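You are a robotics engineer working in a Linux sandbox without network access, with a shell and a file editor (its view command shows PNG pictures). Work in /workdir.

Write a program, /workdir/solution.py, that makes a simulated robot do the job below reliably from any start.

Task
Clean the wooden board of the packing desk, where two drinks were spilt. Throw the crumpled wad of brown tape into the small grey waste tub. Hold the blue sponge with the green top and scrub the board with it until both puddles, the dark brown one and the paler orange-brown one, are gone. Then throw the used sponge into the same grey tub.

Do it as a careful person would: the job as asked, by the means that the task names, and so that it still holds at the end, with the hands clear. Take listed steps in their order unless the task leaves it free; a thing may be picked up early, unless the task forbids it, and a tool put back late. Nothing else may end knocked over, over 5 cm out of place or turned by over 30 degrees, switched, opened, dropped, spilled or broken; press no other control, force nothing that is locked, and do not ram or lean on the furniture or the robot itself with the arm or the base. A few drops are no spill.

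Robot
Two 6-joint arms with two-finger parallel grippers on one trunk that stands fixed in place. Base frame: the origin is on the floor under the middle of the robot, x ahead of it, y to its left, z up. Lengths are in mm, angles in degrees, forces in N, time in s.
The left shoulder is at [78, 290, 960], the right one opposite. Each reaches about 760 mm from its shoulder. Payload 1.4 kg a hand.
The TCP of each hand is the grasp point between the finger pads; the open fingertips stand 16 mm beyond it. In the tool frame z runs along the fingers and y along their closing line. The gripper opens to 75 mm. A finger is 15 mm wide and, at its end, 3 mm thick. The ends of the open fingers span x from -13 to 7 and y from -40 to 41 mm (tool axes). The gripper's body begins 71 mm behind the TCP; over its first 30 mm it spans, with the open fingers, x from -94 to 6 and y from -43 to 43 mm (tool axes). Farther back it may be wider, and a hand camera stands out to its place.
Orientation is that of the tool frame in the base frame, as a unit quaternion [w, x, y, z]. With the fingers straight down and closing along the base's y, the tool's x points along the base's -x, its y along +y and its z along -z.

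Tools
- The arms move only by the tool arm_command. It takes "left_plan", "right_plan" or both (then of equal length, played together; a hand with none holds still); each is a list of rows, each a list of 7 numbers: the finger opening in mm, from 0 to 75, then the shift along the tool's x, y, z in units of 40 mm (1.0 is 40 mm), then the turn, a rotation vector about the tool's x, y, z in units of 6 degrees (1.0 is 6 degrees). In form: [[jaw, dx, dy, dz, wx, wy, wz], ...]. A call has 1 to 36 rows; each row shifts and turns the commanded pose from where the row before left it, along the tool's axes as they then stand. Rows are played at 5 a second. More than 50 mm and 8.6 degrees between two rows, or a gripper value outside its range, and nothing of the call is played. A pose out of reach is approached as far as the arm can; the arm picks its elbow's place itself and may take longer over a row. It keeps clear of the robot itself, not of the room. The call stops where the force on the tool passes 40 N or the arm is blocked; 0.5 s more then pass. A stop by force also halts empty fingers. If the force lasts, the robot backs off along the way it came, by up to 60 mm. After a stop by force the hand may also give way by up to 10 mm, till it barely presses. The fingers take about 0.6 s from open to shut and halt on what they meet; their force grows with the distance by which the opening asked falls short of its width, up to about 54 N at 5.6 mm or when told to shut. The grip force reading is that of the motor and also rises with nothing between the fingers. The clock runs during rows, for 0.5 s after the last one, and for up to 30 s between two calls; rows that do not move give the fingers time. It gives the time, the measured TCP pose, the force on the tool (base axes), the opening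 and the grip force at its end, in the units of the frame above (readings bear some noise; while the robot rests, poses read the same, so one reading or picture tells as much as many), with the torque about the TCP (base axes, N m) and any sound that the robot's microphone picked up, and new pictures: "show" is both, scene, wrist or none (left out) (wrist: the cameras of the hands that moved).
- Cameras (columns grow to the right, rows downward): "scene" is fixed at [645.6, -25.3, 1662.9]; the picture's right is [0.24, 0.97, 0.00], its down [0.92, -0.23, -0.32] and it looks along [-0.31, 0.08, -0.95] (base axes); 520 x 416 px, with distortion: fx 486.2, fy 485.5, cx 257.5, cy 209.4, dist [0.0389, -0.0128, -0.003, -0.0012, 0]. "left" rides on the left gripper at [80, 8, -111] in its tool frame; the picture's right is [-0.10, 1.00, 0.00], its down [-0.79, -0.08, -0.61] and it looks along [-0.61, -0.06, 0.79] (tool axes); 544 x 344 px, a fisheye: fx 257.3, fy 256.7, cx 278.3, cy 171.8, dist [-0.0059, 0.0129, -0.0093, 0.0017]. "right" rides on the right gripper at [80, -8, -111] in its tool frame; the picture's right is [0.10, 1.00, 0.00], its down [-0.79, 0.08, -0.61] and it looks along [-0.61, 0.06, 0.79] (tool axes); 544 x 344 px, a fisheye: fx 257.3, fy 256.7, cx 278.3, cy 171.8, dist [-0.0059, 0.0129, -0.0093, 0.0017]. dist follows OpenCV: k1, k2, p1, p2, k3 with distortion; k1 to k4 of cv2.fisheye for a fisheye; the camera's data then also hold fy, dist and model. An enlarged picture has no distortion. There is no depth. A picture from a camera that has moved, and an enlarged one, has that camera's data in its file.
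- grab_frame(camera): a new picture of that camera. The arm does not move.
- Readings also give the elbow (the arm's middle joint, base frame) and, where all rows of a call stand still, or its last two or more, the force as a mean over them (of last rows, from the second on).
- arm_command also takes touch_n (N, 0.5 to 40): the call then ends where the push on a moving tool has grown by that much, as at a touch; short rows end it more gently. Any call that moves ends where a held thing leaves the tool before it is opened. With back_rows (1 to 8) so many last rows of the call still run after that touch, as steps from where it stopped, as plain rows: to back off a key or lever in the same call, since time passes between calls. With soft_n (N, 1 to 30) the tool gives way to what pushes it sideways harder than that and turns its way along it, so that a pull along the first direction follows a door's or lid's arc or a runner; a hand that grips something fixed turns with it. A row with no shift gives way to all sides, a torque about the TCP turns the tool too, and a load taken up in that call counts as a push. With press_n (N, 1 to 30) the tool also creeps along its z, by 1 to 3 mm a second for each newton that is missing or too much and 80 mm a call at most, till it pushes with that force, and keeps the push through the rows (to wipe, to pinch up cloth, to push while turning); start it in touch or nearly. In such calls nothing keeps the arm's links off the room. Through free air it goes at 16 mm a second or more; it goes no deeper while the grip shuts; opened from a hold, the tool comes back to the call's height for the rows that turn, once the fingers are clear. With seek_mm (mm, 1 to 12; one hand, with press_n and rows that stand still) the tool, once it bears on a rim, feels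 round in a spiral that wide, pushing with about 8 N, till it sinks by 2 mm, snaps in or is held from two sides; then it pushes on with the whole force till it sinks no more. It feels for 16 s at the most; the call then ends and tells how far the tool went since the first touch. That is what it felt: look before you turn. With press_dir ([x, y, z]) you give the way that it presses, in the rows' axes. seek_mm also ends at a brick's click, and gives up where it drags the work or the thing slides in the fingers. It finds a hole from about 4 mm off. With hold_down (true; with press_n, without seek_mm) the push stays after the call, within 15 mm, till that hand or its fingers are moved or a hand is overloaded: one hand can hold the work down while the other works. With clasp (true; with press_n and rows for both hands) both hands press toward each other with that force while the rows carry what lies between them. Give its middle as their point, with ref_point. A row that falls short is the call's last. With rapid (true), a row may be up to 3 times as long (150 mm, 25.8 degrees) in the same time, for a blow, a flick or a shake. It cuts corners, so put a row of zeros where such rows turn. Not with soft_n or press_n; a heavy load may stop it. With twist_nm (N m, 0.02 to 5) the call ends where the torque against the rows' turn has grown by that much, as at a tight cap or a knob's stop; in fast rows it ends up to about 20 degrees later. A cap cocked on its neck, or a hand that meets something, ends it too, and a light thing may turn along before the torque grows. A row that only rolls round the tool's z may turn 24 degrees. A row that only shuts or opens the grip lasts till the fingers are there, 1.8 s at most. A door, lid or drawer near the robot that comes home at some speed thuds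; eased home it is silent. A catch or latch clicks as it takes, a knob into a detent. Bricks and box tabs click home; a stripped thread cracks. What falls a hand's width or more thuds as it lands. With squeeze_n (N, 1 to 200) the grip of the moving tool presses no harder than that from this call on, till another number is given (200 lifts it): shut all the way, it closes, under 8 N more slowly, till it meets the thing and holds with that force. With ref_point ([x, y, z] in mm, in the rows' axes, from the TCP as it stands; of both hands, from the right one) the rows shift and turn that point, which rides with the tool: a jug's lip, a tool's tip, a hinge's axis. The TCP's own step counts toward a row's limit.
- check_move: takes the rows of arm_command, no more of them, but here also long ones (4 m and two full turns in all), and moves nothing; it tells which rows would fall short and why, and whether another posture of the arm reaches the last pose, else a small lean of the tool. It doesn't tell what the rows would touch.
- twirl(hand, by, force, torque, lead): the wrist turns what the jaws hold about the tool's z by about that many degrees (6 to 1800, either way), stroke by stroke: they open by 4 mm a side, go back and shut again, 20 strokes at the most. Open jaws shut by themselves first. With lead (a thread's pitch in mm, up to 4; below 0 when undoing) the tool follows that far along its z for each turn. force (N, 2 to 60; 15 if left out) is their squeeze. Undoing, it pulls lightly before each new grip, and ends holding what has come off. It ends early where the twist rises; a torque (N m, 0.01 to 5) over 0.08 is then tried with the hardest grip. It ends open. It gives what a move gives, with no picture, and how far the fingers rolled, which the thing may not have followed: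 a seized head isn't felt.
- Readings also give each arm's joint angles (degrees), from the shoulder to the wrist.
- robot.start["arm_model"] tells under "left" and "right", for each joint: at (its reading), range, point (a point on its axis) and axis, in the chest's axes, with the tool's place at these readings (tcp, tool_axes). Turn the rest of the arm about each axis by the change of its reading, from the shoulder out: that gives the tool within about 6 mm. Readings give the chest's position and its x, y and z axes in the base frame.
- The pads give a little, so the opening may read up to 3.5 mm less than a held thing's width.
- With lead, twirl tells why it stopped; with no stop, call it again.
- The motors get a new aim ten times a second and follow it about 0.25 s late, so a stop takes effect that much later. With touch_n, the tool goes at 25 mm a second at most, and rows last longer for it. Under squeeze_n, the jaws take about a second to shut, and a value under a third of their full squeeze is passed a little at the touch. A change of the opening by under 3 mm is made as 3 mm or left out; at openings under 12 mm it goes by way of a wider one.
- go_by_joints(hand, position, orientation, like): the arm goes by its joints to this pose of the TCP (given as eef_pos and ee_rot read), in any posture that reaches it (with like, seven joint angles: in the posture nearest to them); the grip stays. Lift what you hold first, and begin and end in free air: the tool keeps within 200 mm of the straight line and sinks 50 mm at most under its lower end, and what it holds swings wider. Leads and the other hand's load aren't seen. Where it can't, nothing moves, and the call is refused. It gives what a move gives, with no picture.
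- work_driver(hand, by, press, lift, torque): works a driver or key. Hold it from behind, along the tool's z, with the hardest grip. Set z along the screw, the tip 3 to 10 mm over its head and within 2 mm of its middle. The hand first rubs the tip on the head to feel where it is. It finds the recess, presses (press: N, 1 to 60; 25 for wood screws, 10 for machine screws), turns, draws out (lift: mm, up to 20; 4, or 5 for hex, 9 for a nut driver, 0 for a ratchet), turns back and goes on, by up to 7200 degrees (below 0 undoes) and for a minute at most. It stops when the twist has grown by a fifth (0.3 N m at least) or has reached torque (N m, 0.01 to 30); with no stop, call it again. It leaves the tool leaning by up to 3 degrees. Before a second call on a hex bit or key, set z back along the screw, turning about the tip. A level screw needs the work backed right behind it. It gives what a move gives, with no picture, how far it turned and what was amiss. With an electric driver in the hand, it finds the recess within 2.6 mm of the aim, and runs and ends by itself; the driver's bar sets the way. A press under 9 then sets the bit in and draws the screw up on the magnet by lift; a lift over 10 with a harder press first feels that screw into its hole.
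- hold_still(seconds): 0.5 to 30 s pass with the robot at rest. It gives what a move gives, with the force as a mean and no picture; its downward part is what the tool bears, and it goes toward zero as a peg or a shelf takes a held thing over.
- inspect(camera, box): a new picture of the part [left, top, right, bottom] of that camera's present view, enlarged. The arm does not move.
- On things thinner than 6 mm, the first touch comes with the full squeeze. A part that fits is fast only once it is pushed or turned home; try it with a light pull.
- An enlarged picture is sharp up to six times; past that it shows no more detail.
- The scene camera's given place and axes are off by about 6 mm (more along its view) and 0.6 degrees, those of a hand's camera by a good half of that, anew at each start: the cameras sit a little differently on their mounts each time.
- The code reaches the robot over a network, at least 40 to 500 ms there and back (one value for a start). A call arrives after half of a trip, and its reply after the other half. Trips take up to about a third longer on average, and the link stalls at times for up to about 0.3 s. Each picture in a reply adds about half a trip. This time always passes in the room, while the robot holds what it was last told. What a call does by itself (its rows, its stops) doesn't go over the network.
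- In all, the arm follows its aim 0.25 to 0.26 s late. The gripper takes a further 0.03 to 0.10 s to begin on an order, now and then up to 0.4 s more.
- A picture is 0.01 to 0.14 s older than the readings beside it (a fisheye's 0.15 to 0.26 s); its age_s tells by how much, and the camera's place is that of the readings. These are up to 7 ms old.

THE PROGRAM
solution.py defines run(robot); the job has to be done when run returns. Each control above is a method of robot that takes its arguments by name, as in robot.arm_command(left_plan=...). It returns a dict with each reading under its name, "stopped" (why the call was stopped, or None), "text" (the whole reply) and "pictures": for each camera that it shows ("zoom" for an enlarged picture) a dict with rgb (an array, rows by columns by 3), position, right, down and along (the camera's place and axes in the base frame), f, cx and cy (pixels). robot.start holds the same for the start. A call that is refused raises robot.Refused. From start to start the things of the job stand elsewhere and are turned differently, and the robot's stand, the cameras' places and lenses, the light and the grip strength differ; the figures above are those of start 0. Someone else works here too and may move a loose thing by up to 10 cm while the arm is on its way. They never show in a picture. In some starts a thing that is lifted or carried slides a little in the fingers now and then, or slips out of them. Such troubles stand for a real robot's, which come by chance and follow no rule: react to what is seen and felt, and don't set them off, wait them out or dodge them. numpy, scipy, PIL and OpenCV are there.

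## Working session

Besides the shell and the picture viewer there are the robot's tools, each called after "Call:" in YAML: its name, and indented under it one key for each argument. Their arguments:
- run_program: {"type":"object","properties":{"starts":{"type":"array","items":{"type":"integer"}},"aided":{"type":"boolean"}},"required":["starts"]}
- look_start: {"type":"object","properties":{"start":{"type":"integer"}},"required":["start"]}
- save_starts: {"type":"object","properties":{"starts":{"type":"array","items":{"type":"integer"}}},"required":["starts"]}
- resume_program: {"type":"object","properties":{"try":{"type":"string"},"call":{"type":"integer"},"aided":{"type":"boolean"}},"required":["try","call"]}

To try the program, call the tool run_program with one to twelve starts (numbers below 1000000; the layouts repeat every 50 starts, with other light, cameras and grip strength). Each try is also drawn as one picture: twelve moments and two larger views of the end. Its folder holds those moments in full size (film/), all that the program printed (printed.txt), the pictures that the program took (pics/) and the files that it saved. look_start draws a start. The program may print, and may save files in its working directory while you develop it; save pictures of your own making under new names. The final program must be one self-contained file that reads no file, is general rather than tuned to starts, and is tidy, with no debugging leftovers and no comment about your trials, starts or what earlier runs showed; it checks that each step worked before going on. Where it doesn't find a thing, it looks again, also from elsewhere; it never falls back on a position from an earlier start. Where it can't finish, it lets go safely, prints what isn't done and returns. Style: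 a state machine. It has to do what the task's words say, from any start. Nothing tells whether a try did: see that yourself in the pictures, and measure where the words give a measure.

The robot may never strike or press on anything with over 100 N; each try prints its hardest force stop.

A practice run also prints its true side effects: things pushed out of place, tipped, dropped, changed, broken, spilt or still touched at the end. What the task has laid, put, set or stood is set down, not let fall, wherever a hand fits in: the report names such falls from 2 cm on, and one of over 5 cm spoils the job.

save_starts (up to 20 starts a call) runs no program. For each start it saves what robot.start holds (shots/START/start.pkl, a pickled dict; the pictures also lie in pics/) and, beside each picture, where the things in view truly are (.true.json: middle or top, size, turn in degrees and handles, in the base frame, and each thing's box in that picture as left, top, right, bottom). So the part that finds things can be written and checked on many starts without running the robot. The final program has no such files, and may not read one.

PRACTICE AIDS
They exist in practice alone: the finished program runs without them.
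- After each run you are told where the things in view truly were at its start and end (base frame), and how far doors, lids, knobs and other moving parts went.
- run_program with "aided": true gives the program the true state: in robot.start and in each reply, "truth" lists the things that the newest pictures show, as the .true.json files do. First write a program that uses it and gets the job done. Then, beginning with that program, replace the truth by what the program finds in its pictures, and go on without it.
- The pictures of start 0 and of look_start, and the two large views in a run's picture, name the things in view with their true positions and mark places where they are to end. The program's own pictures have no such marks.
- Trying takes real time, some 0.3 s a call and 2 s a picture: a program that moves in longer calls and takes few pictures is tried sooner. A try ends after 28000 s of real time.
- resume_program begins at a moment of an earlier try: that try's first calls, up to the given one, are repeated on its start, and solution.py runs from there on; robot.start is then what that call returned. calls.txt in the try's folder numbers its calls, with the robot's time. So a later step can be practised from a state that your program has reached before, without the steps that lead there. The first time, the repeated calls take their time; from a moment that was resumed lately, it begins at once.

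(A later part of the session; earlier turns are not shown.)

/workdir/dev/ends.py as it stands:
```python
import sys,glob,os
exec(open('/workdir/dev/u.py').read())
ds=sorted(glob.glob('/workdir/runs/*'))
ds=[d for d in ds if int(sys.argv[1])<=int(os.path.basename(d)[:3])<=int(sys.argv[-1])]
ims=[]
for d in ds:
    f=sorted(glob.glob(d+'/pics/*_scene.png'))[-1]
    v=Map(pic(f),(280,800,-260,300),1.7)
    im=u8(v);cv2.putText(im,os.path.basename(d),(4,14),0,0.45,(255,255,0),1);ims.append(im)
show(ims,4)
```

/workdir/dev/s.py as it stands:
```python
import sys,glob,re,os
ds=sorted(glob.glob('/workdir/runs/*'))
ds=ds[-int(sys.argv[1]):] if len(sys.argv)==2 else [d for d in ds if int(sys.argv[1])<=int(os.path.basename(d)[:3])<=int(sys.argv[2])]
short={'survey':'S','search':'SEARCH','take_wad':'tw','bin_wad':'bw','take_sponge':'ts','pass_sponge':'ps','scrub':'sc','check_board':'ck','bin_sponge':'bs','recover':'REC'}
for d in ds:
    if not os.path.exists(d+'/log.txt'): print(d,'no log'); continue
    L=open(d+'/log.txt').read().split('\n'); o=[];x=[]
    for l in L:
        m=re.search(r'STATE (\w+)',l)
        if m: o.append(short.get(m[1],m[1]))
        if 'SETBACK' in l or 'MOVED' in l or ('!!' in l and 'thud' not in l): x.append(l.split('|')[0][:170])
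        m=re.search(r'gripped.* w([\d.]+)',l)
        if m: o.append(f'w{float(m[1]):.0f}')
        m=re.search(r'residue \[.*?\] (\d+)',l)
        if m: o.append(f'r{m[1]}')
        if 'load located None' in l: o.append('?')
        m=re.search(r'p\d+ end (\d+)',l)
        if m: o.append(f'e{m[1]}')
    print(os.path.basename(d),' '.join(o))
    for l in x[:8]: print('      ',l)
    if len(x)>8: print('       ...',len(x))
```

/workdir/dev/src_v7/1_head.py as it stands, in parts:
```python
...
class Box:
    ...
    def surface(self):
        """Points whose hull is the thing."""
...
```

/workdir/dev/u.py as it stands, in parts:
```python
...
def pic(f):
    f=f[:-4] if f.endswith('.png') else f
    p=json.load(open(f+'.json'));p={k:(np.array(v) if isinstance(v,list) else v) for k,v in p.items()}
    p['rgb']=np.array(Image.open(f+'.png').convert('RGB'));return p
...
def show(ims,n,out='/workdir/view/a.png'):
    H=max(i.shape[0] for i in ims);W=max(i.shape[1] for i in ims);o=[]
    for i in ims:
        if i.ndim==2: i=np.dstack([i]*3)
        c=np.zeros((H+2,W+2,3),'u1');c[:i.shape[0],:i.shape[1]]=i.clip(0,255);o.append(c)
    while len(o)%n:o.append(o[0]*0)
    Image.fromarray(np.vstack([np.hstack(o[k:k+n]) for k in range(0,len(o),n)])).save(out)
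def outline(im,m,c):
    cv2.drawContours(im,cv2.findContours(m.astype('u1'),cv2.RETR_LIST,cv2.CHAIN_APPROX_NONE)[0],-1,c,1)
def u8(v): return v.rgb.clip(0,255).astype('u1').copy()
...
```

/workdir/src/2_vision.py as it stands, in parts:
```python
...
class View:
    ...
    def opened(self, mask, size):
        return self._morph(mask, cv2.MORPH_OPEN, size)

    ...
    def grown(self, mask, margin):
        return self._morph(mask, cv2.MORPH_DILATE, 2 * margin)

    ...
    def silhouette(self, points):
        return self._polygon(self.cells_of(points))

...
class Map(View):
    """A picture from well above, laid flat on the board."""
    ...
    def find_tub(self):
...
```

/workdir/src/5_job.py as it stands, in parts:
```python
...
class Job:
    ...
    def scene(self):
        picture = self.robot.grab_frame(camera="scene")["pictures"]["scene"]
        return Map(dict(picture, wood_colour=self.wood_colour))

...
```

Call:
run_program:
  starts: [61,60,59,58,62,63,64,65,66,68,69,70]
  aided: true

```text
start 61: the program ran to its end; ended at 353 s after 161 calls; force stops 0; side effects: none; picture: runs/034_start61/film.png
truly, at the start (base frame, mm): tape wad middle [512.0, -11.0, 760.0], turned 101.0 degrees; desk waste tub middle [595.0, 90.0, 780.0], turned -55.0 degrees; sponge middle [504.0, 210.0, 766.0]; near dust flap of the y-series carton middle [348.0, 454.0, 867.0], turned to 142.0 degrees (shut 0.0, open 150.0); y-series carton tuck flap middle [471.0, 488.0, 957.0], turned to 18.0 degrees (shut 4.0, open 90.0); y-series carton lid middle [472.0, 486.0, 904.0], turned to 100.0 degrees (shut 0.0, open 175.0); lot k pouch middle [528.0, 420.0, 772.0]; lot k pouch middle [527.0, 420.0, 763.0]; lot k pouch middle [525.0, 418.0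, 754.0]; tuck-top y-series carton middle [431.0, 531.0, 801.0], turned -47.0 degrees; protective film middle [632.0, 314.0, 756.0], its own corners [[551.0, 275.0, 756.0], [604.0, 229.0, 756.0], [707.0, 348.0, 756.0], [655.0, 394.0, 756.0]], 100% lying open; filmed phone screen middle [629.0, 311.0, 754.0], turned -41.0 degrees
truly, at the end (base frame, mm): tape wad middle [629.0, 105.0, 765.0], turned 36.0 degrees; desk waste tub middle [595.0, 90.0, 780.0], turned -55.0 degrees; sponge middle [584.0, 83.0, 781.0]; lot k pouch middle [528.0, 420.0, 772.0]; lot k pouch middle [527.0, 420.0, 763.0]; lot k pouch middle [525.0, 418.0, 754.0]; protective film middle [632.0, 314.0, 756.0], its own corners [[551.0, 275.0, 756.0], [604.0, 229.0, 756.0], [707.0, 348.0, 756.0], [655.0, 394.0, 756.0]], 100% lying open; filmed phone screen middle [629.0, 311.0, 754.0], turned -41.0 degrees
truly, parts that move: near dust flap of the y-series carton turns from 0 (shut) to 150 (open) degrees: 142 at the start, 142 to 142 on the way, 142 at the end; y-series carton tuck flap turns from 4 (shut) to 90 (open) degrees: 18 at the start, 18 to 18 on the way, 18 at the end; y-series carton lid turns from 0 (shut) to 175 (open) degrees: 100 at the start, 100 to 100 on the way, 100 at the end; far dust flap of the y-series carton turns from 0 (shut) to 150 (open) degrees: 142 at the start, 142 to 142 on the way, 142 at the end; contact bar turns from 0 (shut) to 110 (open) degrees: 110 at the start, 110 to 110 on the way, 110 at the end; tester switch turns from -12 (shut) to 12 (open) degrees: -12 at the start, -12 to -12 on the way, -12 at the end; test key slides from 0 (shut) to 2 (open) mm: -0 at the start, -0 to -0 on the way, -0 at the end
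Done.

start 60: the program ran to its end; ended at 302 s after 144 calls; force stops 0; side effects: none; picture: runs/034_start60/film.png
truly, at the start (base frame, mm): tape wad middle [471.0, -29.0, 760.0], turned -146.0 degrees; desk waste tub middle [542.0, 55.0, 780.0], turned 51.0 degrees; sponge middle [462.0, 187.0, 766.0]; near dust flap of the y-series carton middle [277.0, 454.0, 867.0], turned to 142.0 degrees (shut 0.0, open 150.0); y-series carton tuck flap middle [400.0, 488.0, 957.0], turned to 18.0 degrees (shut 4.0, open 90.0); y-series carton lid middle [402.0, 486.0, 904.0], turned to 100.0 degrees (shut 0.0, open 175.0); lot k pouch middle [457.0, 420.0, 772.0]; protective film middle [561.0, 314.0, 756.0], its own corners [[481.0, 275.0, 756.0], [533.0, 229.0, 756.0], [636.0, 348.0, 756.0], [584.0, 394.0, 756.0]], 100% lying open; filmed phone screen middle [558.0, 311.0, 754.0], turned -41.0 degrees; lot k pouch middle [456.0, 420.0, 763.0]; lot k pouch middle [455.0, 418.0, 754.0]; bare phone screen middle [620.0, 246.0, 754.0], turned -48.0 degrees; silicone work mat middle [633.0, 251.0, 751.0], turned -44.0 degrees; tuck-top y-series carton middle [360.0, 530.0, 801.0], turned -47.0 degrees
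truly, at the end (base frame, mm): tape wad middle [566.0, 62.0, 764.0], turned -139.0 degrees; desk waste tub middle [542.0, 55.0, 780.0], turned 51.0 degrees; sponge middle [531.0, 55.0, 778.0]; y-series carton tuck flap middle [400.0, 488.0, 957.0], turned to 18.0 degrees (shut 4.0, open 90.0); near dust flap of the y-series carton middle [277.0, 454.0, 867.0], turned to 142.0 degrees (shut 0.0, open 150.0); y-series carton lid middle [402.0, 486.0, 904.0], turned to 100.0 degrees (shut 0.0, open 175.0); tuck-top y-series carton middle [360.0, 530.0, 801.0], turned -47.0 degrees; lot k pouch middle [457.0, 420.0, 772.0]; lot k pouch middle [456.0, 420.0, 763.0]; lot k pouch middle [455.0, 418.0, 754.0]; protective film middle [561.0, 314.0, 756.0], its own corners [[481.0, 275.0, 756.0], [533.0, 229.0, 756.0], [636.0, 348.0, 756.0], [584.0, 394.0, 756.0]], 100% lying open; filmed phone screen middle [558.0, 311.0, 754.0], turned -41.0 degrees; bare phone screen middle [620.0, 246.0, 754.0], turned -48.0 degrees
truly, parts that move: near dust flap of the y-series carton turns from 0 (shut) to 150 (open) degrees: 142 at the start, 142 to 142 on the way, 142 at the end; y-series carton tuck flap turns from 4 (shut) to 90 (open) degrees: 18 at the start, 18 to 18 on the way, 18 at the end; y-series carton lid turns from 0 (shut) to 175 (open) degrees: 100 at the start, 100 to 100 on the way, 100 at the end; far dust flap of the y-series carton turns from 0 (shut) to 150 (open) degrees: 142 at the start, 142 to 142 on the way, 142 at the end; tester switch turns from -12 (shut) to 12 (open) degrees: -12 at the start, -12 to -12 on the way, -12 at the end; test key slides from 0 (shut) to 2 (open) mm: -0 at the start, -0 to -0 on the way, -0 at the end; contact bar turns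 from 0 (shut) to 110 (open) degrees: 110 at the start, 110 to 110 on the way, 110 at the end
Done.

start 59: the program ran to its end; ended at 327 s after 152 calls; force stops 0; side effects: none; picture: runs/034_start59/film.png
truly, at the start (base frame, mm): tape wad middle [587.0, -118.0, 760.0], turned -159.0 degrees; desk waste tub middle [621.0, 27.0, 780.0], turned -52.0 degrees; sponge middle [562.0, 153.0, 766.0]; near dust flap of the y-series carton middle [383.0, 419.0, 867.0], turned to 142.0 degrees (shut 0.0, open 150.0); y-series carton tuck flap middle [507.0, 452.0, 957.0], turned to 18.0 degrees (shut 4.0, open 90.0); y-series carton lid middle [508.0, 451.0, 904.0], turned to 100.0 degrees (shut 0.0, open 175.0); lot k pouch middle [564.0, 385.0, 772.0]; lot k pouch middle [563.0, 384.0, 763.0]; lot k pouch middle [561.0, 382.0, 754.0]; tuck-top y-series carton middle [467.0, 495.0, 801.0], turned -47.0 degrees
truly, at the end (base frame, mm): tape wad middle [628.0, -8.0, 765.0], turned -148.0 degrees; desk waste tub middle [645.0, 5.0, 780.0], turned -49.0 degrees; sponge middle [655.0, 12.0, 784.0]; near dust flap of the y-series carton middle [383.0, 419.0, 867.0], turned to 142.0 degrees (shut 0.0, open 150.0); y-series carton tuck flap middle [507.0, 452.0, 957.0], turned to 18.0 degrees (shut 4.0, open 90.0); y-series carton lid middle [508.0, 451.0, 904.0], turned to 100.0 degrees (shut 0.0, open 175.0); tuck-top y-series carton middle [467.0, 495.0, 801.0], turned -47.0 degrees; ink pad middle [318.0, 559.0, 756.0], turned -45.0 degrees; far dust flap of the y-series carton middle [549.0, 573.0, 867.0], turned to 142.0 degrees (shut 0.0, open 150.0); rubber stamp middle [382.0, 622.0, 789.0], turned -45.0 degrees; lot k pouch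 middle [564.0, 385.0, 772.0]; lot k pouch middle [563.0, 384.0, 763.0]; lot k pouch middle [561.0, 382.0, 754.0]
truly, parts that move: near dust flap of the y-series carton turns from 0 (shut) to 150 (open) degrees: 142 at the start, 142 to 142 on the way, 142 at the end; y-series carton tuck flap turns from 4 (shut) to 90 (open) degrees: 18 at the start, 18 to 18 on the way, 18 at the end; y-series carton lid turns from 0 (shut) to 175 (open) degrees: 100 at the start, 100 to 100 on the way, 100 at the end; far dust flap of the y-series carton turns from 0 (shut) to 150 (open) degrees: 142 at the start, 142 to 142 on the way, 142 at the end; contact bar turns from 0 (shut) to 110 (open) degrees: 110 at the start, 110 to 110 on the way, 110 at the end; tester switch turns from -12 (shut) to 12 (open) degrees: -12 at the start, -12 to -12 on the way, -12 at the end; test key slides from 0 (shut) to 2 (open) mm: -0 at the start, -0 to -0 on the way, -0 at the end
Done.

start 58: the program ran to its end; ended at 395 s after 175 calls; force stops 0; side effects: none; picture: runs/034_start58/film.png
truly, at the start (base frame, mm): tape wad middle [504.0, 59.0, 760.0], turned -141.0 degrees; desk waste tub middle [622.0, 71.0, 780.0], turned 45.0 degrees; sponge middle [456.0, 262.0, 766.0]; near dust flap of the y-series carton middle [348.0, 454.0, 867.0], turned to 142.0 degrees (shut 0.0, open 150.0); y-series carton tuck flap middle [471.0, 487.0, 957.0], turned to 18.0 degrees (shut 4.0, open 90.0); y-series carton lid middle [473.0, 486.0, 904.0], turned to 100.0 degrees (shut 0.0, open 175.0); lot k pouch middle [528.0, 420.0, 772.0]; lot k pouch middle [527.0, 420.0, 763.0]; lot k pouch middle [526.0, 417.0, 754.0]; protective film middle [632.0, 313.0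, 756.0], its own corners [[552.0, 274.0, 756.0], [604.0, 229.0, 756.0], [707.0, 348.0, 756.0], [655.0, 393.0, 756.0]], 100% lying open; filmed phone screen middle [629.0, 311.0, 754.0], turned -41.0 degrees
truly, at the end (base frame, mm): tape wad middle [595.0, 64.0, 765.0], turned -166.0 degrees; desk waste tub middle [623.0, 71.0, 780.0], turned 45.0 degrees; sponge middle [629.0, 74.0, 782.0]; near dust flap of the y-series carton middle [348.0, 454.0, 867.0], turned to 142.0 degrees (shut 0.0, open 150.0); y-series carton tuck flap middle [471.0, 487.0, 957.0], turned to 18.0 degrees (shut 4.0, open 90.0); y-series carton lid middle [473.0, 486.0, 904.0], turned to 100.0 degrees (shut 0.0, open 175.0); tuck-top y-series carton middle [431.0, 530.0, 801.0], turned -47.0 degrees; lot k pouch middle [528.0, 420.0, 772.0]; lot k pouch middle [527.0, 420.0, 763.0]; lot k pouch middle [526.0, 417.0, 754.0]; protective film middle [632.0, 313.0, 756.0], its own corners [[552.0, 274.0, 756.0], [604.0, 229.0, 756.0], [707.0, 348.0, 756.0], [655.0, 393.0, 756.0]], 100% lying open; filmed phone screen middle [629.0, 311.0, 754.0], turned -41.0 degrees
truly, parts that move: near dust flap of the y-series carton turns from 0 (shut) to 150 (open) degrees: 142 at the start, 142 to 142 on the way, 142 at the end; y-series carton tuck flap turns from 4 (shut) to 90 (open) degrees: 18 at the start, 18 to 18 on the way, 18 at the end; y-series carton lid turns from 0 (shut) to 175 (open) degrees: 100 at the start, 100 to 100 on the way, 100 at the end; far dust flap of the y-series carton turns from 0 (shut) to 150 (open) degrees: 142 at the start, 142 to 142 on the way, 142 at the end; tester switch turns from -12 (shut) to 12 (open) degrees: -12 at the start, -12 to -12 on the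 way, -12 at the end; contact bar turns from 0 (shut) to 110 (open) degrees: 110 at the start, 110 to 110 on the way, 110 at the end
Done.

start 62: the program ran to its end; ended at 227 s after 114 calls; force stops 0; side effects: none; picture: runs/034_start62/film.png
truly, at the start (base frame, mm): tape wad middle [481.0, -75.0, 760.0], turned -119.0 degrees; desk waste tub middle [623.0, 21.0, 780.0], turned -131.0 degrees; sponge middle [447.0, 191.0, 766.0]; near dust flap of the y-series carton middle [313.0, 419.0, 867.0], turned to 142.0 degrees (shut 0.0, open 150.0); y-series carton tuck flap middle [436.0, 452.0, 957.0], turned to 18.0 degrees (shut 4.0, open 90.0); y-series carton lid middle [437.0, 451.0, 904.0], turned to 100.0 degrees (shut 0.0, open 175.0); lot k pouch middle [493.0, 385.0, 772.0]; lot k pouch middle [492.0, 384.0, 763.0]; lot k pouch middle [490.0, 382.0, 754.0]; protective film middle [597.0, 278.0, 756.0], its own corners [[516.0, 239.0, 756.0], [568.0, 194.0, 756.0], [672.0, 313.0, 756.0], [620.0, 358.0, 756.0]], 100% lying open; filmed phone screen middle [594.0, 276.0, 754.0], turned -41.0 degrees; tuck-top y-series carton middle [396.0, 495.0, 801.0], turned -47.0 degrees; bare phone screen middle [655.0, 210.0, 754.0], turned -48.0 degrees; silicone work mat middle [668.0, 216.0, 751.0], turned -44.0 degrees
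truly, at the end (base frame, mm): tape wad middle [649.0, 23.0, 764.0], turned -148.0 degrees; desk waste tub middle [623.0, 20.0, 780.0], turned -131.0 degrees; sponge middle [617.0, 20.0, 779.0]; near dust flap of the y-series carton middle [313.0, 419.0, 867.0], turned to 142.0 degrees (shut 0.0, open 150.0); y-series carton tuck flap middle [436.0, 452.0, 957.0], turned to 18.0 degrees (shut 4.0, open 90.0); y-series carton lid middle [437.0, 451.0, 904.0], turned to 100.0 degrees (shut 0.0, open 175.0); tuck-top y-series carton middle [396.0, 495.0, 801.0], turned -47.0 degrees; far dust flap of the y-series carton middle [478.0, 573.0, 867.0], turned to 142.0 degrees (shut 0.0, open 150.0); lot k pouch middle [493.0, 385.0, 772.0]; ink pad middle [247.0, 559.0, 756.0], turned -45.0 degrees; lot k pouch middle [492.0, 384.0, 763.0]; lot k pouch middle [490.0, 382.0, 754.0]; rubber stamp middle [311.0, 622.0, 789.0], turned -45.0 degrees; protective film middle [597.0, 278.0, 756.0], its own corners [[516.0, 239.0, 756.0], [568.0, 194.0, 756.0], [672.0, 313.0, 756.0], [620.0, 358.0, 756.0]], 100% lying open; filmed phone screen middle [594.0, 276.0, 754.0], turned -41.0 degrees; batch card middle [396.0, 707.0, 750.0], turned -45.0 degrees
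truly, parts that move: near dust flap of the y-series carton turns from 0 (shut) to 150 (open) degrees: 142 at the start, 142 to 142 on the way, 142 at the end; y-series carton tuck flap turns from 4 (shut) to 90 (open) degrees: 18 at the start, 18 to 18 on the way, 18 at the end; y-series carton lid turns from 0 (shut) to 175 (open) degrees: 100 at the start, 100 to 100 on the way, 100 at the end; far dust flap of the y-series carton turns from 0 (shut) to 150 (open) degrees: 142 at the start, 142 to 142 on the way, 142 at the end; contact bar turns from 0 (shut) to 110 (open) degrees: 110 at the start, 110 to 110 on the way, 110 at the end; tester switch turns from -12 (shut) to 12 (open) degrees: -12 at the start, -12 to -12 on the way, -12 at the end
Done.

start 63: the program ran to its end; ended at 170 s after 85 calls; force stops 0; side effects: none; picture: runs/034_start63/film.png
truly, at the start (base frame, mm): tape wad middle [463.0, -49.0, 760.0], turned -165.0 degrees; desk waste tub middle [565.0, 59.0, 780.0], turned 129.0 degrees; sponge middle [346.0, 208.0, 766.0]; near dust flap of the y-series carton middle [277.0, 454.0, 867.0], turned to 142.0 degrees (shut 0.0, open 150.0); y-series carton tuck flap middle [400.0, 488.0, 957.0], turned to 18.0 degrees (shut 4.0, open 90.0); y-series carton lid middle [402.0, 486.0, 904.0], turned to 100.0 degrees (shut 0.0, open 175.0); lot k pouch middle [457.0, 420.0, 772.0]; protective film middle [561.0, 314.0, 756.0], its own corners [[481.0, 275.0, 756.0], [533.0, 229.0, 756.0], [636.0, 348.0, 756.0], [584.0, 394.0, 756.0]], 100% lying open; filmed phone screen middle [558.0, 311.0, 754.0], turned -41.0 degrees; lot k pouch middle [456.0, 420.0, 763.0]; lot k pouch middle [455.0, 418.0, 754.0];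 bare phone screen middle [620.0, 246.0, 754.0], turned -48.0 degrees; silicone work mat middle [633.0, 251.0, 751.0], turned -44.0 degrees; tuck-top y-series carton middle [360.0, 530.0, 801.0], turned -47.0 degrees
truly, at the end (base frame, mm): tape wad middle [460.0, -51.0, 760.0], turned -163.0 degrees; desk waste tub middle [573.0, -24.0, 780.0], turned 133.0 degrees; sponge middle [346.0, 208.0, 766.0]; y-series carton tuck flap middle [400.0, 488.0, 957.0], turned to 18.0 degrees (shut 4.0, open 90.0); near dust flap of the y-series carton middle [277.0, 454.0, 867.0], turned to 142.0 degrees (shut 0.0, open 150.0); y-series carton lid middle [402.0, 486.0, 904.0], turned to 100.0 degrees (shut 0.0, open 175.0); tuck-top y-series carton middle [360.0, 530.0, 801.0], turned -47.0 degrees; lot k pouch middle [457.0, 420.0, 772.0]; far dust flap of the y-series carton middle [442.0, 608.0, 867.0], turned to 142.0 degrees (shut 0.0, open 150.0); lot k pouch middle [456.0, 420.0, 763.0]; lot k pouch middle [455.0, 418.0, 754.0]; ink pad middle [212.0, 594.0, 756.0], turned -45.0 degrees; rubber stamp middle [276.0, 658.0, 789.0], turned -45.0 degrees; protective film middle [561.0, 314.0, 756.0], its own corners [[481.0, 275.0, 756.0], [533.0, 229.0, 756.0], [636.0, 348.0, 756.0], [584.0, 394.0, 756.0]], 100% lying open; filmed phone screen middle [558.0, 311.0, 754.0], turned -41.0 degrees; bare phone screen middle [620.0, 246.0, 754.0], turned -48.0 degrees
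truly, parts that move: near dust flap of the y-series carton turns from 0 (shut) to 150 (open) degrees: 142 at the start, 142 to 142 on the way, 142 at the end; y-series carton tuck flap turns from 4 (shut) to 90 (open) degrees: 18 at the start, 18 to 18 on the way, 18 at the end; y-series carton lid turns from 0 (shut) to 175 (open) degrees: 100 at the start, 100 to 100 on the way, 100 at the end; far dust flap of the y-series carton turns from 0 (shut) to 150 (open) degrees: 142 at the start, 142 to 142 on the way, 142 at the end; contact bar turns from 0 (shut) to 110 (open) degrees: 110 at the start, 110 to 110 on the way, 110 at the end; tester switch turns from -12 (shut) to 12 (open) degrees: -12 at the start, -12 to -12 on the way, -12 at the end
Not done: the wad is not in the tub; the board is not clean; the sponge is not in the tub

start 64: the program ran to its end; ended at 276 s after 140 calls; force stops 0; side effects: none; picture: runs/034_start64/film.png
truly, at the start (base frame, mm): tape wad middle [466.0, -29.0, 760.0], turned 66.0 degrees; desk waste tub middle [622.0, 28.0, 780.0], turned 43.0 degrees; sponge middle [481.0, 142.0, 766.0]; near dust flap of the y-series carton middle [312.0, 419.0, 867.0], turned to 142.0 degrees (shut 0.0, open 150.0); y-series carton tuck flap middle [436.0, 452.0, 957.0], turned to 18.0 degrees (shut 4.0, open 90.0); y-series carton lid middle [437.0, 451.0, 904.0], turned to 100.0 degrees (shut 0.0, open 175.0); lot k pouch middle [493.0, 385.0, 772.0]; lot k pouch middle [492.0, 384.0, 763.0]; lot k pouch middle [490.0, 382.0, 754.0]
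truly, at the end (base frame, mm): tape wad middle [645.0, -12.0, 765.0], turned -107.0 degrees; desk waste tub middle [622.0, 28.0, 780.0], turned 43.0 degrees; sponge middle [621.0, 27.0, 780.0]; near dust flap of the y-series carton middle [312.0, 419.0, 867.0], turned to 142.0 degrees (shut 0.0, open 150.0); y-series carton lid middle [437.0, 451.0, 904.0], turned to 100.0 degrees (shut 0.0, open 175.0); tuck-top y-series carton middle [396.0, 495.0, 801.0], turned -47.0 degrees; lot k pouch middle [493.0, 385.0, 772.0]; lot k pouch middle [492.0, 384.0, 763.0]; lot k pouch middle [490.0, 382.0, 754.0]; protective film middle [597.0, 278.0, 756.0], its own corners [[516.0, 239.0, 756.0], [568.0, 194.0, 756.0], [672.0, 313.0, 756.0], [619.0, 358.0, 756.0]], 100% lying open; filmed phone screen middle [594.0, 276.0, 754.0], turned -41.0 degrees
truly, parts that move: near dust flap of the y-series carton turns from 0 (shut) to 150 (open) degrees: 142 at the start, 142 to 142 on the way, 142 at the end; y-series carton tuck flap turns from 4 (shut) to 90 (open) degrees: 18 at the start, 18 to 18 on the way, 18 at the end; y-series carton lid turns from 0 (shut) to 175 (open) degrees: 100 at the start, 100 to 100 on the way, 100 at the end; far dust flap of the y-series carton turns from 0 (shut) to 150 (open) degrees: 142 at the start, 142 to 142 on the way, 142 at the end; contact bar turns from 0 (shut) to 110 (open) degrees: 110 at the start, 110 to 110 on the way, 110 at the end; tester switch turns from -12 (shut) to 12 (open) degrees: -12 at the start, -12 to -12 on the way, -12 at the end; test key slides from 0 (shut) to 2 (open) mm: -0 at the start, -0 to -0 on the way, -0 at the end
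Done.

start 65: the program ran to its end; ended at 271 s after 139 calls; force stops 0; side effects: none; picture: runs/034_start65/film.png
truly, at the start (base frame, mm): tape wad middle [500.0, -118.0, 760.0], turned -80.0 degrees; desk waste tub middle [532.0, 18.0, 780.0], turned 129.0 degrees; sponge middle [370.0, 162.0, 766.0]; near dust flap of the y-series carton middle [277.0, 383.0, 867.0], turned to 142.0 degrees (shut 0.0, open 150.0); y-series carton tuck flap middle [400.0, 417.0, 957.0], turned to 18.0 degrees (shut 4.0, open 90.0); y-series carton lid middle [402.0, 416.0, 904.0], turned to 100.0 degrees (shut 0.0, open 175.0); lot k pouch middle [457.0, 350.0, 772.0]; lot k pouch middle [456.0, 349.0, 763.0]; lot k pouch middle [455.0, 347.0, 754.0]; protective film middle [561.0, 243.0, 756.0], its own corners [[481.0, 204.0, 756.0], [533.0, 158.0, 756.0], [636.0, 277.0, 756.0], [584.0, 323.0, 756.0]], 100% lying open; filmed phone screen middle [559.0, 241.0, 754.0], turned -41.0 degrees; bare phone screen middle [620.0, 175.0, 754.0], turned -48.0 degrees; tuck-top y-series carton middle [360.0, 460.0, 801.0], turned -47.0 degrees; silicone work mat middle [633.0, 181.0, 751.0], turned -44.0 degrees
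truly, at the end (base frame, mm): tape wad middle [574.0, 26.0, 762.0], turned 55.0 degrees; desk waste tub middle [532.0, 18.0, 780.0], turned 129.0 degrees; sponge middle [524.0, 20.0, 779.0]; y-series carton tuck flap middle [400.0, 417.0, 957.0], turned to 18.0 degrees (shut 4.0, open 90.0); near dust flap of the y-series carton middle [277.0, 383.0, 867.0], turned to 142.0 degrees (shut 0.0, open 150.0); y-series carton lid middle [402.0, 416.0, 904.0], turned to 100.0 degrees (shut 0.0, open 175.0); tuck-top y-series carton middle [360.0, 460.0, 801.0], turned -47.0 degrees; lot k pouch middle [457.0, 350.0, 772.0]; lot k pouch middle [456.0, 349.0, 763.0]; lot k pouch middle [455.0, 347.0, 754.0]; protective film middle [561.0, 243.0, 756.0], its own corners [[481.0, 204.0, 756.0], [533.0, 158.0, 756.0], [636.0, 277.0, 756.0], [584.0, 323.0, 756.0]], 100% lying open; filmed phone screen middle [559.0, 241.0, 754.0], turned -41.0 degrees; kitchen scale tare button middle [628.0, 495.0, 769.0], slid to -0.0 (shut 0.0, open 2.0)
truly, parts that move: near dust flap of the y-series carton turns from 0 (shut) to 150 (open) degrees: 142 at the start, 142 to 142 on the way, 142 at the end; y-series carton tuck flap turns from 4 (shut) to 90 (open) degrees: 18 at the start, 18 to 18 on the way, 18 at the end; y-series carton lid turns from 0 (shut) to 175 (open) degrees: 100 at the start, 100 to 100 on the way, 100 at the end; far dust flap of the y-series carton turns from 0 (shut) to 150 (open) degrees: 142 at the start, 142 to 142 on the way, 142 at the end; contact bar turns from 0 (shut) to 110 (open) degrees: 110 at the start, 110 to 110 on the way, 110 at the end; kitchen scale tare button slides from 0 (shut) to 2 (open) mm: -0 at the start, -0 to -0 on the way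, -0 at the end; tester switch turns from -12 (shut) to 12 (open) degrees: -12 at the start, -12 to -12 on the way, -12 at the end
Done.

start 66: the program ran to its end; ended at 506 s after 238 calls; force stops 0; side effects: none; picture: runs/034_start66/film.png
truly, at the start (base frame, mm): tape wad middle [476.0, 1.0, 760.0], turned 20.0 degrees; desk waste tub middle [587.0, 36.0, 780.0], turned 45.0 degrees; sponge middle [462.0, 161.0, 766.0]; near dust flap of the y-series carton middle [312.0, 419.0, 867.0], turned to 142.0 degrees (shut 0.0, open 150.0); y-series carton tuck flap middle [436.0, 452.0, 957.0], turned to 18.0 degrees (shut 4.0, open 90.0); y-series carton lid middle [437.0, 451.0, 904.0], turned to 100.0 degrees (shut 0.0, open 175.0); lot k pouch middle [493.0, 385.0, 772.0]; lot k pouch middle [492.0, 384.0, 763.0]
truly, at the end (base frame, mm): tape wad middle [634.0, -25.0, 765.0], turned -39.0 degrees; desk waste tub middle [599.0, -36.0, 780.0], turned 43.0 degrees; sponge middle [589.0, -31.0, 779.0]; tuck-top y-series carton middle [396.0, 495.0, 801.0], turned -47.0 degrees; lot k pouch middle [493.0, 385.0, 772.0]; lot k pouch middle [492.0, 384.0, 763.0]; lot k pouch middle [490.0, 382.0, 754.0]; protective film middle [597.0, 278.0, 756.0], its own corners [[516.0, 239.0, 756.0], [568.0, 194.0, 756.0], [672.0, 313.0, 756.0], [619.0, 358.0, 756.0]], 100% lying open; filmed phone screen middle [594.0, 276.0, 754.0], turned -41.0 degrees
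truly, parts that move: near dust flap of the y-series carton turns from 0 (shut) to 150 (open) degrees: 142 at the start, 142 to 142 on the way, 142 at the end; y-series carton tuck flap turns from 4 (shut) to 90 (open) degrees: 18 at the start, 18 to 18 on the way, 18 at the end; y-series carton lid turns from 0 (shut) to 175 (open) degrees: 100 at the start, 100 to 100 on the way, 100 at the end; far dust flap of the y-series carton turns from 0 (shut) to 150 (open) degrees: 142 at the start, 142 to 142 on the way, 142 at the end; tester switch turns from -12 (shut) to 12 (open) degrees: -12 at the start, -12 to -12 on the way, -12 at the end; contact bar turns from 0 (shut) to 110 (open) degrees: 110 at the start, 110 to 110 on the way, 110 at the end; test key slides from 0 (shut) to 2 (open) mm: -0 at the start, -0 to -0 on the way, -0 at the end
Done.

start 68: the program ran to its end; ended at 228 s after 113 calls; force stops 0; side effects: none; picture: runs/034_start68/film.png
truly, at the start (base frame, mm): tape wad middle [401.0, -70.0, 760.0], turned 136.0 degrees; desk waste tub middle [530.0, -27.0, 780.0], turned 32.0 degrees; sponge middle [418.0, 131.0, 766.0]; near dust flap of the y-series carton middle [277.0, 383.0, 867.0], turned to 142.0 degrees (shut 0.0, open 150.0); y-series carton tuck flap middle [400.0, 417.0, 957.0], turned to 18.0 degrees (shut 4.0, open 90.0); y-series carton lid middle [402.0, 416.0, 904.0], turned to 100.0 degrees (shut 0.0, open 175.0); lot k pouch middle [457.0, 350.0, 772.0]; lot k pouch middle [456.0, 349.0, 763.0]; lot k pouch middle [455.0, 347.0, 754.0]; protective film middle [561.0, 243.0, 756.0], its own corners [[481.0, 204.0, 756.0], [533.0, 158.0, 756.0], [636.0, 277.0, 756.0], [584.0, 323.0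, 756.0]], 100% lying open; filmed phone screen middle [559.0, 241.0, 754.0], turned -41.0 degrees; bare phone screen middle [620.0, 175.0, 754.0], turned -48.0 degrees
truly, at the end (base frame, mm): tape wad middle [517.0, -27.0, 761.0], turned -6.0 degrees; desk waste tub middle [526.0, -26.0, 780.0], turned 28.0 degrees; sponge middle [535.0, -24.0, 782.0]; y-series carton tuck flap middle [400.0, 417.0, 957.0], turned to 18.0 degrees (shut 4.0, open 90.0); near dust flap of the y-series carton middle [277.0, 383.0, 867.0], turned to 142.0 degrees (shut 0.0, open 150.0); y-series carton lid middle [402.0, 416.0, 904.0], turned to 100.0 degrees (shut 0.0, open 175.0); tuck-top y-series carton middle [360.0, 460.0, 801.0], turned -47.0 degrees; far dust flap of the y-series carton middle [442.0, 538.0, 867.0], turned to 142.0 degrees (shut 0.0, open 150.0); lot k pouch middle [457.0, 350.0, 772.0]; lot k pouch middle [456.0, 349.0, 763.0]; ink pad middle [212.0, 523.0, 756.0], turned -45.0 degrees; rubber stamp middle [276.0, 587.0, 789.0], turned -45.0 degrees; lot k pouch middle [455.0, 347.0, 754.0]; batch card middle [360.0, 672.0, 750.0], turned -45.0 degrees; protective film middle [561.0, 243.0, 756.0], its own corners [[481.0, 204.0, 756.0], [533.0, 158.0, 756.0], [636.0, 277.0, 756.0], [584.0, 323.0, 756.0]], 100% lying open; filmed phone screen middle [559.0, 241.0, 754.0], turned -41.0 degrees
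truly, parts that move: near dust flap of the y-series carton turns from 0 (shut) to 150 (open) degrees: 142 at the start, 142 to 142 on the way, 142 at the end; y-series carton tuck flap turns from 4 (shut) to 90 (open) degrees: 18 at the start, 18 to 18 on the way, 18 at the end; y-series carton lid turns from 0 (shut) to 175 (open) degrees: 100 at the start, 100 to 100 on the way, 100 at the end; far dust flap of the y-series carton turns from 0 (shut) to 150 (open) degrees: 142 at the start, 142 to 142 on the way, 142 at the end; contact bar turns from 0 (shut) to 110 (open) degrees: 110 at the start, 110 to 110 on the way, 110 at the end
Done.

start 69: the program ran to its end; ended at 234 s after 114 calls; force stops 0; side effects: none; picture: runs/034_start69/film.png
truly, at the start (base frame, mm): tape wad middle [549.0, -145.0, 760.0], turned 61.0 degrees; desk waste tub middle [648.0, -12.0, 780.0], turned -130.0 degrees; sponge middle [440.0, 181.0, 766.0]; near dust flap of the y-series carton middle [348.0, 383.0, 867.0], turned to 142.0 degrees (shut 0.0, open 150.0); y-series carton tuck flap middle [471.0, 417.0, 957.0], turned to 18.0 degrees (shut 4.0, open 90.0); y-series carton lid middle [472.0, 416.0, 904.0], turned to 100.0 degrees (shut 0.0, open 175.0); lot k pouch middle [528.0, 350.0, 772.0]
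truly, at the end (base frame, mm): tape wad middle [698.0, -9.0, 765.0], turned -42.0 degrees; desk waste tub middle [648.0, -12.0, 780.0], turned -130.0 degrees; sponge middle [645.0, -19.0, 777.0]; near dust flap of the y-series carton middle [348.0, 383.0, 867.0], turned to 142.0 degrees (shut 0.0, open 150.0); y-series carton tuck flap middle [471.0, 417.0, 957.0], turned to 18.0 degrees (shut 4.0, open 90.0); y-series carton lid middle [472.0, 416.0, 904.0], turned to 100.0 degrees (shut 0.0, open 175.0); tuck-top y-series carton middle [431.0, 460.0, 801.0], turned -47.0 degrees; ink pad middle [283.0, 523.0, 756.0], turned -45.0 degrees; far dust flap of the y-series carton middle [513.0, 538.0, 867.0], turned to 142.0 degrees (shut 0.0, open 150.0); rubber stamp middle [346.0, 587.0, 789.0], turned -45.0 degrees; lot k pouch middle [528.0, 350.0, 772.0]; lot k pouch middle [527.0, 349.0, 763.0]; lot k pouch middle [526.0, 347.0, 754.0]; batch card middle [431.0, 672.0, 750.0], turned -45.0 degrees
truly, parts that move: near dust flap of the y-series carton turns from 0 (shut) to 150 (open) degrees: 142 at the start, 142 to 142 on the way, 142 at the end; y-series carton tuck flap turns from 4 (shut) to 90 (open) degrees: 18 at the start, 18 to 18 on the way, 18 at the end; y-series carton lid turns from 0 (shut) to 175 (open) degrees: 100 at the start, 100 to 100 on the way, 100 at the end; far dust flap of the y-series carton turns from 0 (shut) to 150 (open) degrees: 142 at the start, 142 to 142 on the way, 142 at the end; tester switch turns from -12 (shut) to 12 (open) degrees: -12 at the start, -12 to -12 on the way, -12 at the end
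Done.

start 70: the program ran to its end; ended at 298 s after 141 calls; force stops 0; side effects: none; picture: runs/034_start70/film.png
truly, at the start (base frame, mm): tape wad middle [544.0, -108.0, 760.0], turned 15.0 degrees; desk waste tub middle [622.0, 0.0, 780.0], turned 45.0 degrees; sponge middle [463.0, 137.0, 766.0]; near dust flap of the y-series carton middle [348.0, 383.0, 867.0], turned to 142.0 degrees (shut 0.0, open 150.0); y-series carton tuck flap middle [471.0, 417.0, 957.0], turned to 18.0 degrees (shut 4.0, open 90.0); y-series carton lid middle [472.0, 416.0, 904.0], turned to 100.0 degrees (shut 0.0, open 175.0); lot k pouch middle [528.0, 350.0, 772.0]; lot k pouch middle [527.0, 349.0, 763.0]; lot k pouch middle [526.0, 347.0, 754.0]; protective film middle [632.0, 243.0, 756.0], its own corners [[551.0, 204.0, 756.0], [604.0, 159.0, 756.0], [707.0, 277.0, 756.0], [655.0, 323.0, 756.0]], 100% lying open; filmed phone screen middle [629.0, 241.0, 754.0], turned -41.0 degrees; tuck-top y-series carton middle [431.0, 460.0, 801.0], turned -47.0 degrees
truly, at the end (base frame, mm): tape wad middle [673.0, -1.0, 765.0], turned -41.0 degrees; desk waste tub middle [622.0, 0.0, 780.0], turned 45.0 degrees; sponge middle [613.0, -1.0, 778.0]; near dust flap of the y-series carton middle [348.0, 383.0, 867.0], turned to 142.0 degrees (shut 0.0, open 150.0); y-series carton lid middle [472.0, 416.0, 904.0], turned to 100.0 degrees (shut 0.0, open 175.0); tuck-top y-series carton middle [431.0, 460.0, 801.0], turned -47.0 degrees; lot k pouch middle [528.0, 350.0, 772.0]; lot k pouch middle [527.0, 349.0, 763.0]; lot k pouch middle [526.0, 347.0, 754.0]
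truly, parts that move: near dust flap of the y-series carton turns from 0 (shut) to 150 (open) degrees: 142 at the start, 142 to 142 on the way, 142 at the end; y-series carton tuck flap turns from 4 (shut) to 90 (open) degrees: 18 at the start, 18 to 18 on the way, 18 at the end; y-series carton lid turns from 0 (shut) to 175 (open) degrees: 100 at the start, 100 to 100 on the way, 100 at the end; far dust flap of the y-series carton turns from 0 (shut) to 150 (open) degrees: 142 at the start, 142 to 142 on the way, 142 at the end; tester switch turns from -12 (shut) to 12 (open) degrees: -12 at the start, -12 to -12 on the way, -12 at the end; contact bar turns from 0 (shut) to 110 (open) degrees: 110 at the start, 110 to 110 on the way, 110 at the end
Done.
```

```bash
cd /workdir/dev; python3 s.py 34 34; python3 ends.py 34; grep -v '   td' ../runs/034_start63/log.txt | cut -c1-230 | head -50; grep -h '   cd' ../runs/034*/log.txt | awk '{printf "%s ", $2}'
```

```text
034_start58 S tw w25 bw S ts ps w33 S ts w33 sc sc ck r0 r404 sc ck r0 r0 bs S e0 e0
034_start59 S tw w25 bw bw S clear_tub S ts ps w31 S ts w30 sc sc ck r0 r0 bs S e0 e0
       #26 t44 p6 TUB MOVED 
034_start60 S tw w25 bw S ts ps w35 S ts w33 sc sc ck r0 r0 bs S e0 e0
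034_start61 S tw w26 bw S ts ps w33 S ts w32 sc sc ck r0 r169 sc ck r0 r0 bs S e0 e0
034_start62 S tw w26 bw S ts w33 sc sc ck r0 r0 bs S e0 e0
034_start63 S tw w25 bw bw bw bw bw bw bw bw
       #27 t48 p6 TUB MOVED 
       #33 t60 p8 TUB MOVED 
       #39 t73 p10 TUB MOVED 
       #45 t85 p12 TUB MOVED 
       #51 t97 p14 TUB MOVED 
       #57 t110 p16 TUB MOVED 
       #63 t123 p18 TUB MOVED 
       #69 t135 p20 TUB MOVED 
034_start64 S tw w25 bw S ts ps w34 S ts w33 sc sc ck r0 r0 bs S e0 e0
034_start65 S tw w25 bw S ts ps w35 S ts w33 sc sc ck r0 r0 bs S e0 e0
034_start66 S tw w25 bw bw S clear_tub S ts ps w34 S ts w32 sc sc ck r0 r119 sc ck r0 r0 bs free_hand S return_tub S ts w32 bs S e0 e9999
       #27 t45 p6 TUB MOVED 
034_start68 S tw w25 bw S ts w34 sc sc ck r0 r0 bs S e0 e0
034_start69 S tw w25 bw S ts w32 sc sc ck r0 r0 bs S e0 e0
034_start70 S tw w25 bw S ts ps w32 S ts w33 sc sc ck r0 r0 bs S e0 e0
#0 t0 p0 STATE survey 
#2 t5 p1 survey Box([572.4  69.3] yaw 40 foot 750.0) Box([351.1 219.5] yaw -45 foot 750.0) Box([473.2 -39.1] yaw 16 foot 750.0) <[363.2  99.8] [589.3 -87.2]> |l [ 300.8  388.3 1028.6] [20.1 17.9  0.1] w75.0 F[ 1.8 -1.5  1.4]
#2 t5 p1 STATE take_wad 
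#2 t5 p1 wad plan Pose([473.2 -39.1 770.5] [18.3 25.   0. ]) 56.04 |l [ 300.8  388.3 1028.6] [20.1 17.9  0.1] w75.0 F[ 1.8 -1.5  1.4]
#4 t12 p2 wad seen Box([457.3 -62.7] yaw 19 foot 750.0) |r [443.9 -49.4 865.3] [18.6 24.6 -0. ] w56.1 F[-3.2 -3.3 -0.1] T:wad[463. -49. 760.]
#11 t22 p2 felt -6.96 |r [451.  -16.6 760.5] [18.6 25.4  0.3] w0.0 F[-3.2 -1.2  7.2] T:wad[463. -49. 760.]
#15 t28 p3 wad seen Box([462.8 -62.4] yaw 20 foot 743.0) |r [459.2 -61.7 838.9] [18.1 25.6 -0.2] w55.8 F[-0.3  1.1  1.9] T:wad[463. -49. 760.]
#17 t31 p4 wad seen Box([462.7 -59.9] yaw 20 foot 743.0) |r [463.1 -61.2 797.4] [18.  25.6 -0.3] w55.8 F[-0.1  0.2  1.9] T:wad[463. -49. 760.]
   cd 1.20 [ 0.9 -1.  -0.4]
#19 t35 p4 down Pose([462.7 -59.9 763.5] [18.3 25.   0. ]) |r [463.7 -60.5 764.3] [18.1 25.5 -0.3] w55.8 F[0.  0.8 1.7] T:wad[463. -49. 760.]
#21 t38 p4 pressed |r [462.7 -60.7 761.1] [18.4 25.5 -0.1] w34.8 F[-3.2 -1.1  6.9] T:wad[463. -49. 760.]
#23 t41 p5 gripped |r [463.6 -62.8 760.7] [18.2 25.6 -0.6] w24.9 F[-2.5 -2.2  6.7] T:wad[465. -55. 760.]
#23 t41 p5 STATE bin_wad 
#23 t41 p5 drop Pose([560.2  47.2 836.1] [34.8 41.6  0. ]) |r [463.6 -62.8 760.7] [18.2 25.6 -0.6] w24.9 F[-2.5 -2.2  6.7] T:wad[465. -55. 760.]
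#27 t48 p6 TUB MOVED |r [561.7  47.4 841.9] [34.1 42.2 -0.3] w24.9 F[3.3 1.9 1.8] T:wad[562.  54. 845.]
#30 t54 p7 STATE bin_wad 
#30 t54 p7 drop Pose([568.8 -34.3 834.6] [27.6 33.6  0. ]) |r [363.3  98.4 857.3] [53.  24.9 -0. ] w24.9 F[ 2.1  4.  -1.1] T:wad[359. 111. 853.]
#33 t60 p8 TUB MOVED |r [571.3 -33.2 839.2] [27.8 34.2 -0.2] w24.9 F[0.3 0.2 2.5] T:wad[571. -25. 840.] T:tub[573. -24. 780.]
#36 t66 p9 STATE bin_wad 
#36 t66 p9 drop Pose([568.7 -34.5 834.6] [27.6 33.6  0. ]) |r [361.5  95.3 857.9] [53.1 24.7  0.3] w24.9 F[-0.9 -2.3  0.4] T:wad[357. 107. 852.]
#39 t73 p10 TUB MOVED |r [569.6 -33.9 837.9] [28.  34.1  0. ] w24.9 F[-4.3 -2.5  0.8] T:wad[570. -27. 837.] T:tub[573. -24. 780.]
#42 t78 p11 STATE bin_wad 
#42 t78 p11 drop Pose([568.7 -34.3 834.6] [27.6 33.6  0. ]) |r [361.8  97.9 858.3] [53.  24.9  0.2] w24.9 F[-1.7 -3.5 -2.1] T:wad[357. 110. 852.]
#45 t85 p12 TUB MOVED |r [569.2 -33.7 838.6] [27.8 34.  -0. ] w24.9 F[-9.4 -3.5  1.8] T:wad[570. -26. 837.] T:tub[573. -24. 780.]
#48 t91 p13 STATE bin_wad 
#48 t91 p13 drop Pose([568.8 -34.4 834.6] [27.6 33.6  0. ]) |r [362.7  97.2 859. ] [52.9 25.2 -0. ] w24.9 F[-2.7 -4.8 -1.1] T:wad[358. 109. 853.]
#51 t97 p14 TUB MOVED |r [570.2 -31.9 839.4] [28.  34.4 -0.1] w24.9 F[0.5 0.8 2.3] T:wad[570. -24. 838.] T:tub[573. -24. 780.]
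#54 t103 p15 STATE bin_wad 
#54 t103 p15 drop Pose([568.7 -34.3 834.6] [27.6 33.6  0. ]) |r [362.1  97.6 859.3] [53.  24.9  0.1] w24.9 F[-0.4 -2.4 -0.7] T:wad[358. 110. 854.]
#57 t110 p16 TUB MOVED |r [569.1 -32.7 838.4] [27.9 34.2  0. ] w24.9 F[-5.4 -2.8  2.5] T:wad[569. -25. 837.] T:tub[573. -24. 780.]
#60 t116 p17 STATE bin_wad 
#60 t116 p17 drop Pose([568.7 -34.4 834.6] [27.6 33.6  0. ]) |r [362.2  97.7 859.3] [53.1 25.1  0.1] w24.3 F[-1.5 -1.7 -2.4] T:wad[358. 110. 853.]
#63 t123 p18 TUB MOVED |r [570.  -31.6 839.9] [27.9 34.3  0.1] w24.3 F[0.3 1.5 2.4] T:wad[570. -23. 838.] T:tub[573. -24. 780.]
#66 t128 p19 STATE bin_wad 
#66 t128 p19 drop Pose([568.7 -34.4 834.6] [27.6 33.6  0. ]) |r [363.2  99.3 861. ] [53.  25.2  0.2] w24.3 F[ 1.7  1.2 -1.3] T:wad[359. 111. 855.]
#69 t135 p20 TUB MOVED |r [570.9 -32.2 839.9] [27.6 34.4 -0.1] w24.3 F[2.1 2.3 2.3] T:wad[571. -24. 838.] T:tub[573. -24. 780.]
#79 t154 p21 put |r [468.5 -58.4 763.1] [18.9 26.9 -0.3] w24.3 F[-0.9  0.   5.8] T:wad[469. -50. 760.]
#83 t164 p21 let go |r [461.4 -64.1 802.4] [18.4 24.8 -0.8] w0.0 F[-1.1 -1.1 -0.6] T:wad[460. -51. 760.]
0.16 -1.07 -1.32 -0.66 1.27 -1.07 0.49 1.01 -0.55 0.88 -0.85 -0.30 0.20 -2.06 1.44 1.20 0.40 -1.20 0.23 0.40 -1.66 -0.29 0.60 -0.07 -0.16 0.73 1.38 -1.88 -0.86 -1.31 -0.80 -0.34 -0.63 -0.85 -0.24 
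```

View /workdir/view/a.png

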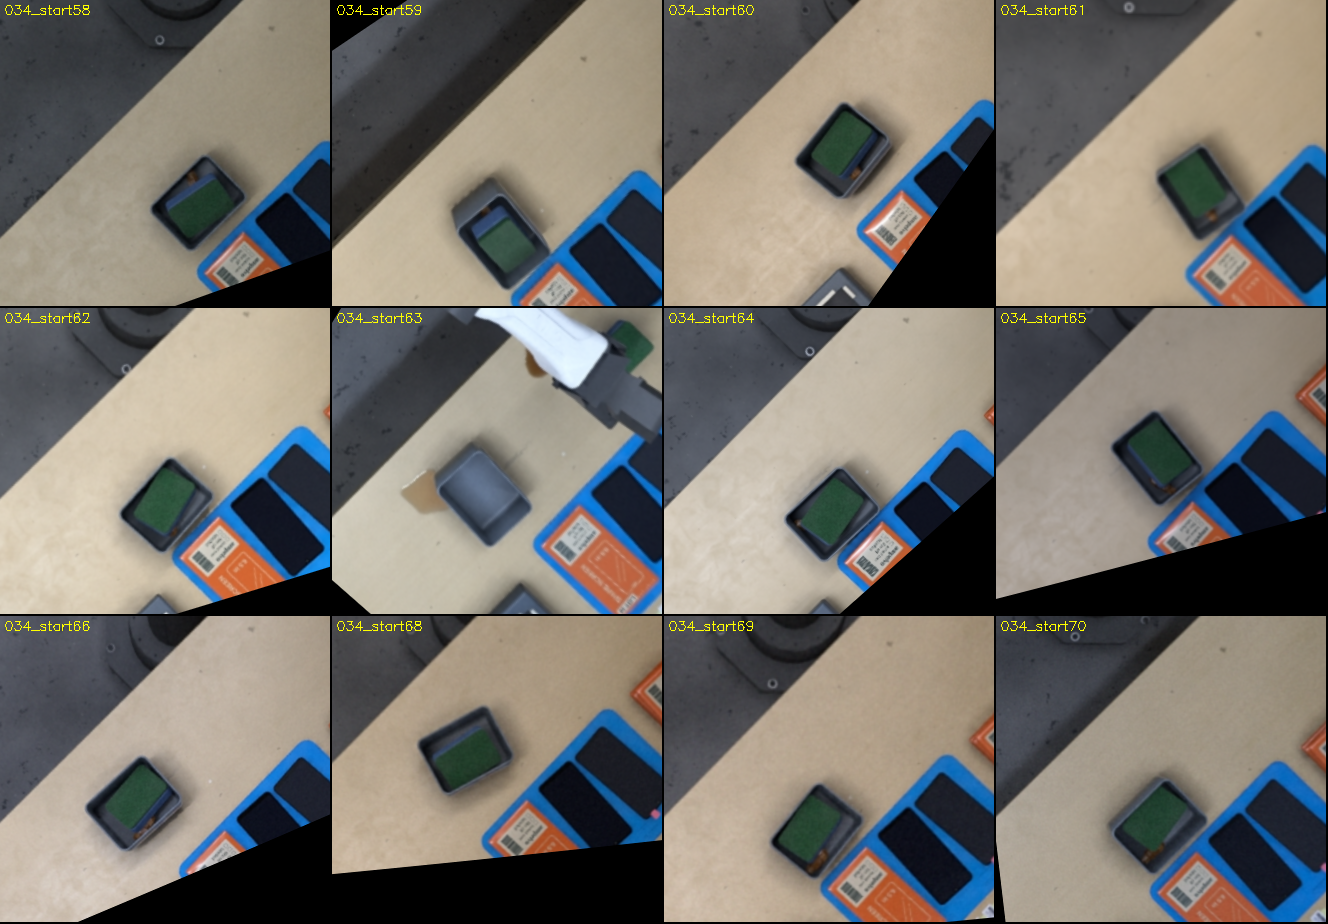

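```bash
cd /workdir/dev; cat > t22.py <<'E'
exec(open('/workdir/dev/u.py').read())
d='/workdir/runs/034_start63/pics/'
v0=Map(pic(d+'000_scene.png')); F=sorted(glob.glob(d+'*scene.png')); print([f[-13:-10] for f in F])
M=[Map(dict(pic(f),wood_colour=v0.wood_colour),(330,760,-250,230),1.0) for f in F[1:5]]
before,now=M[2],M[3]; tub=before.find_tub()
place=now.silhouette(tub.surface())
left=place&now.wood&~before.wood; taken=before.wood&now.grey&~now.wood&now.grown(place,40)&~place
a=u8(now); outline(a,place,(0,255,0)); outline(a,now.opened(left,6),(255,0,0)); outline(a,now.opened(taken,6),(0,255,255))
show([u8(M[0]),u8(M[1]),u8(before),a],4)
E
python3 t22.py
```

```text
['000', '003', '034', '037', '041', '045', '049', '053', '057', '061', '065', '069', '073', '077', '081', '084', '087', '090']
```

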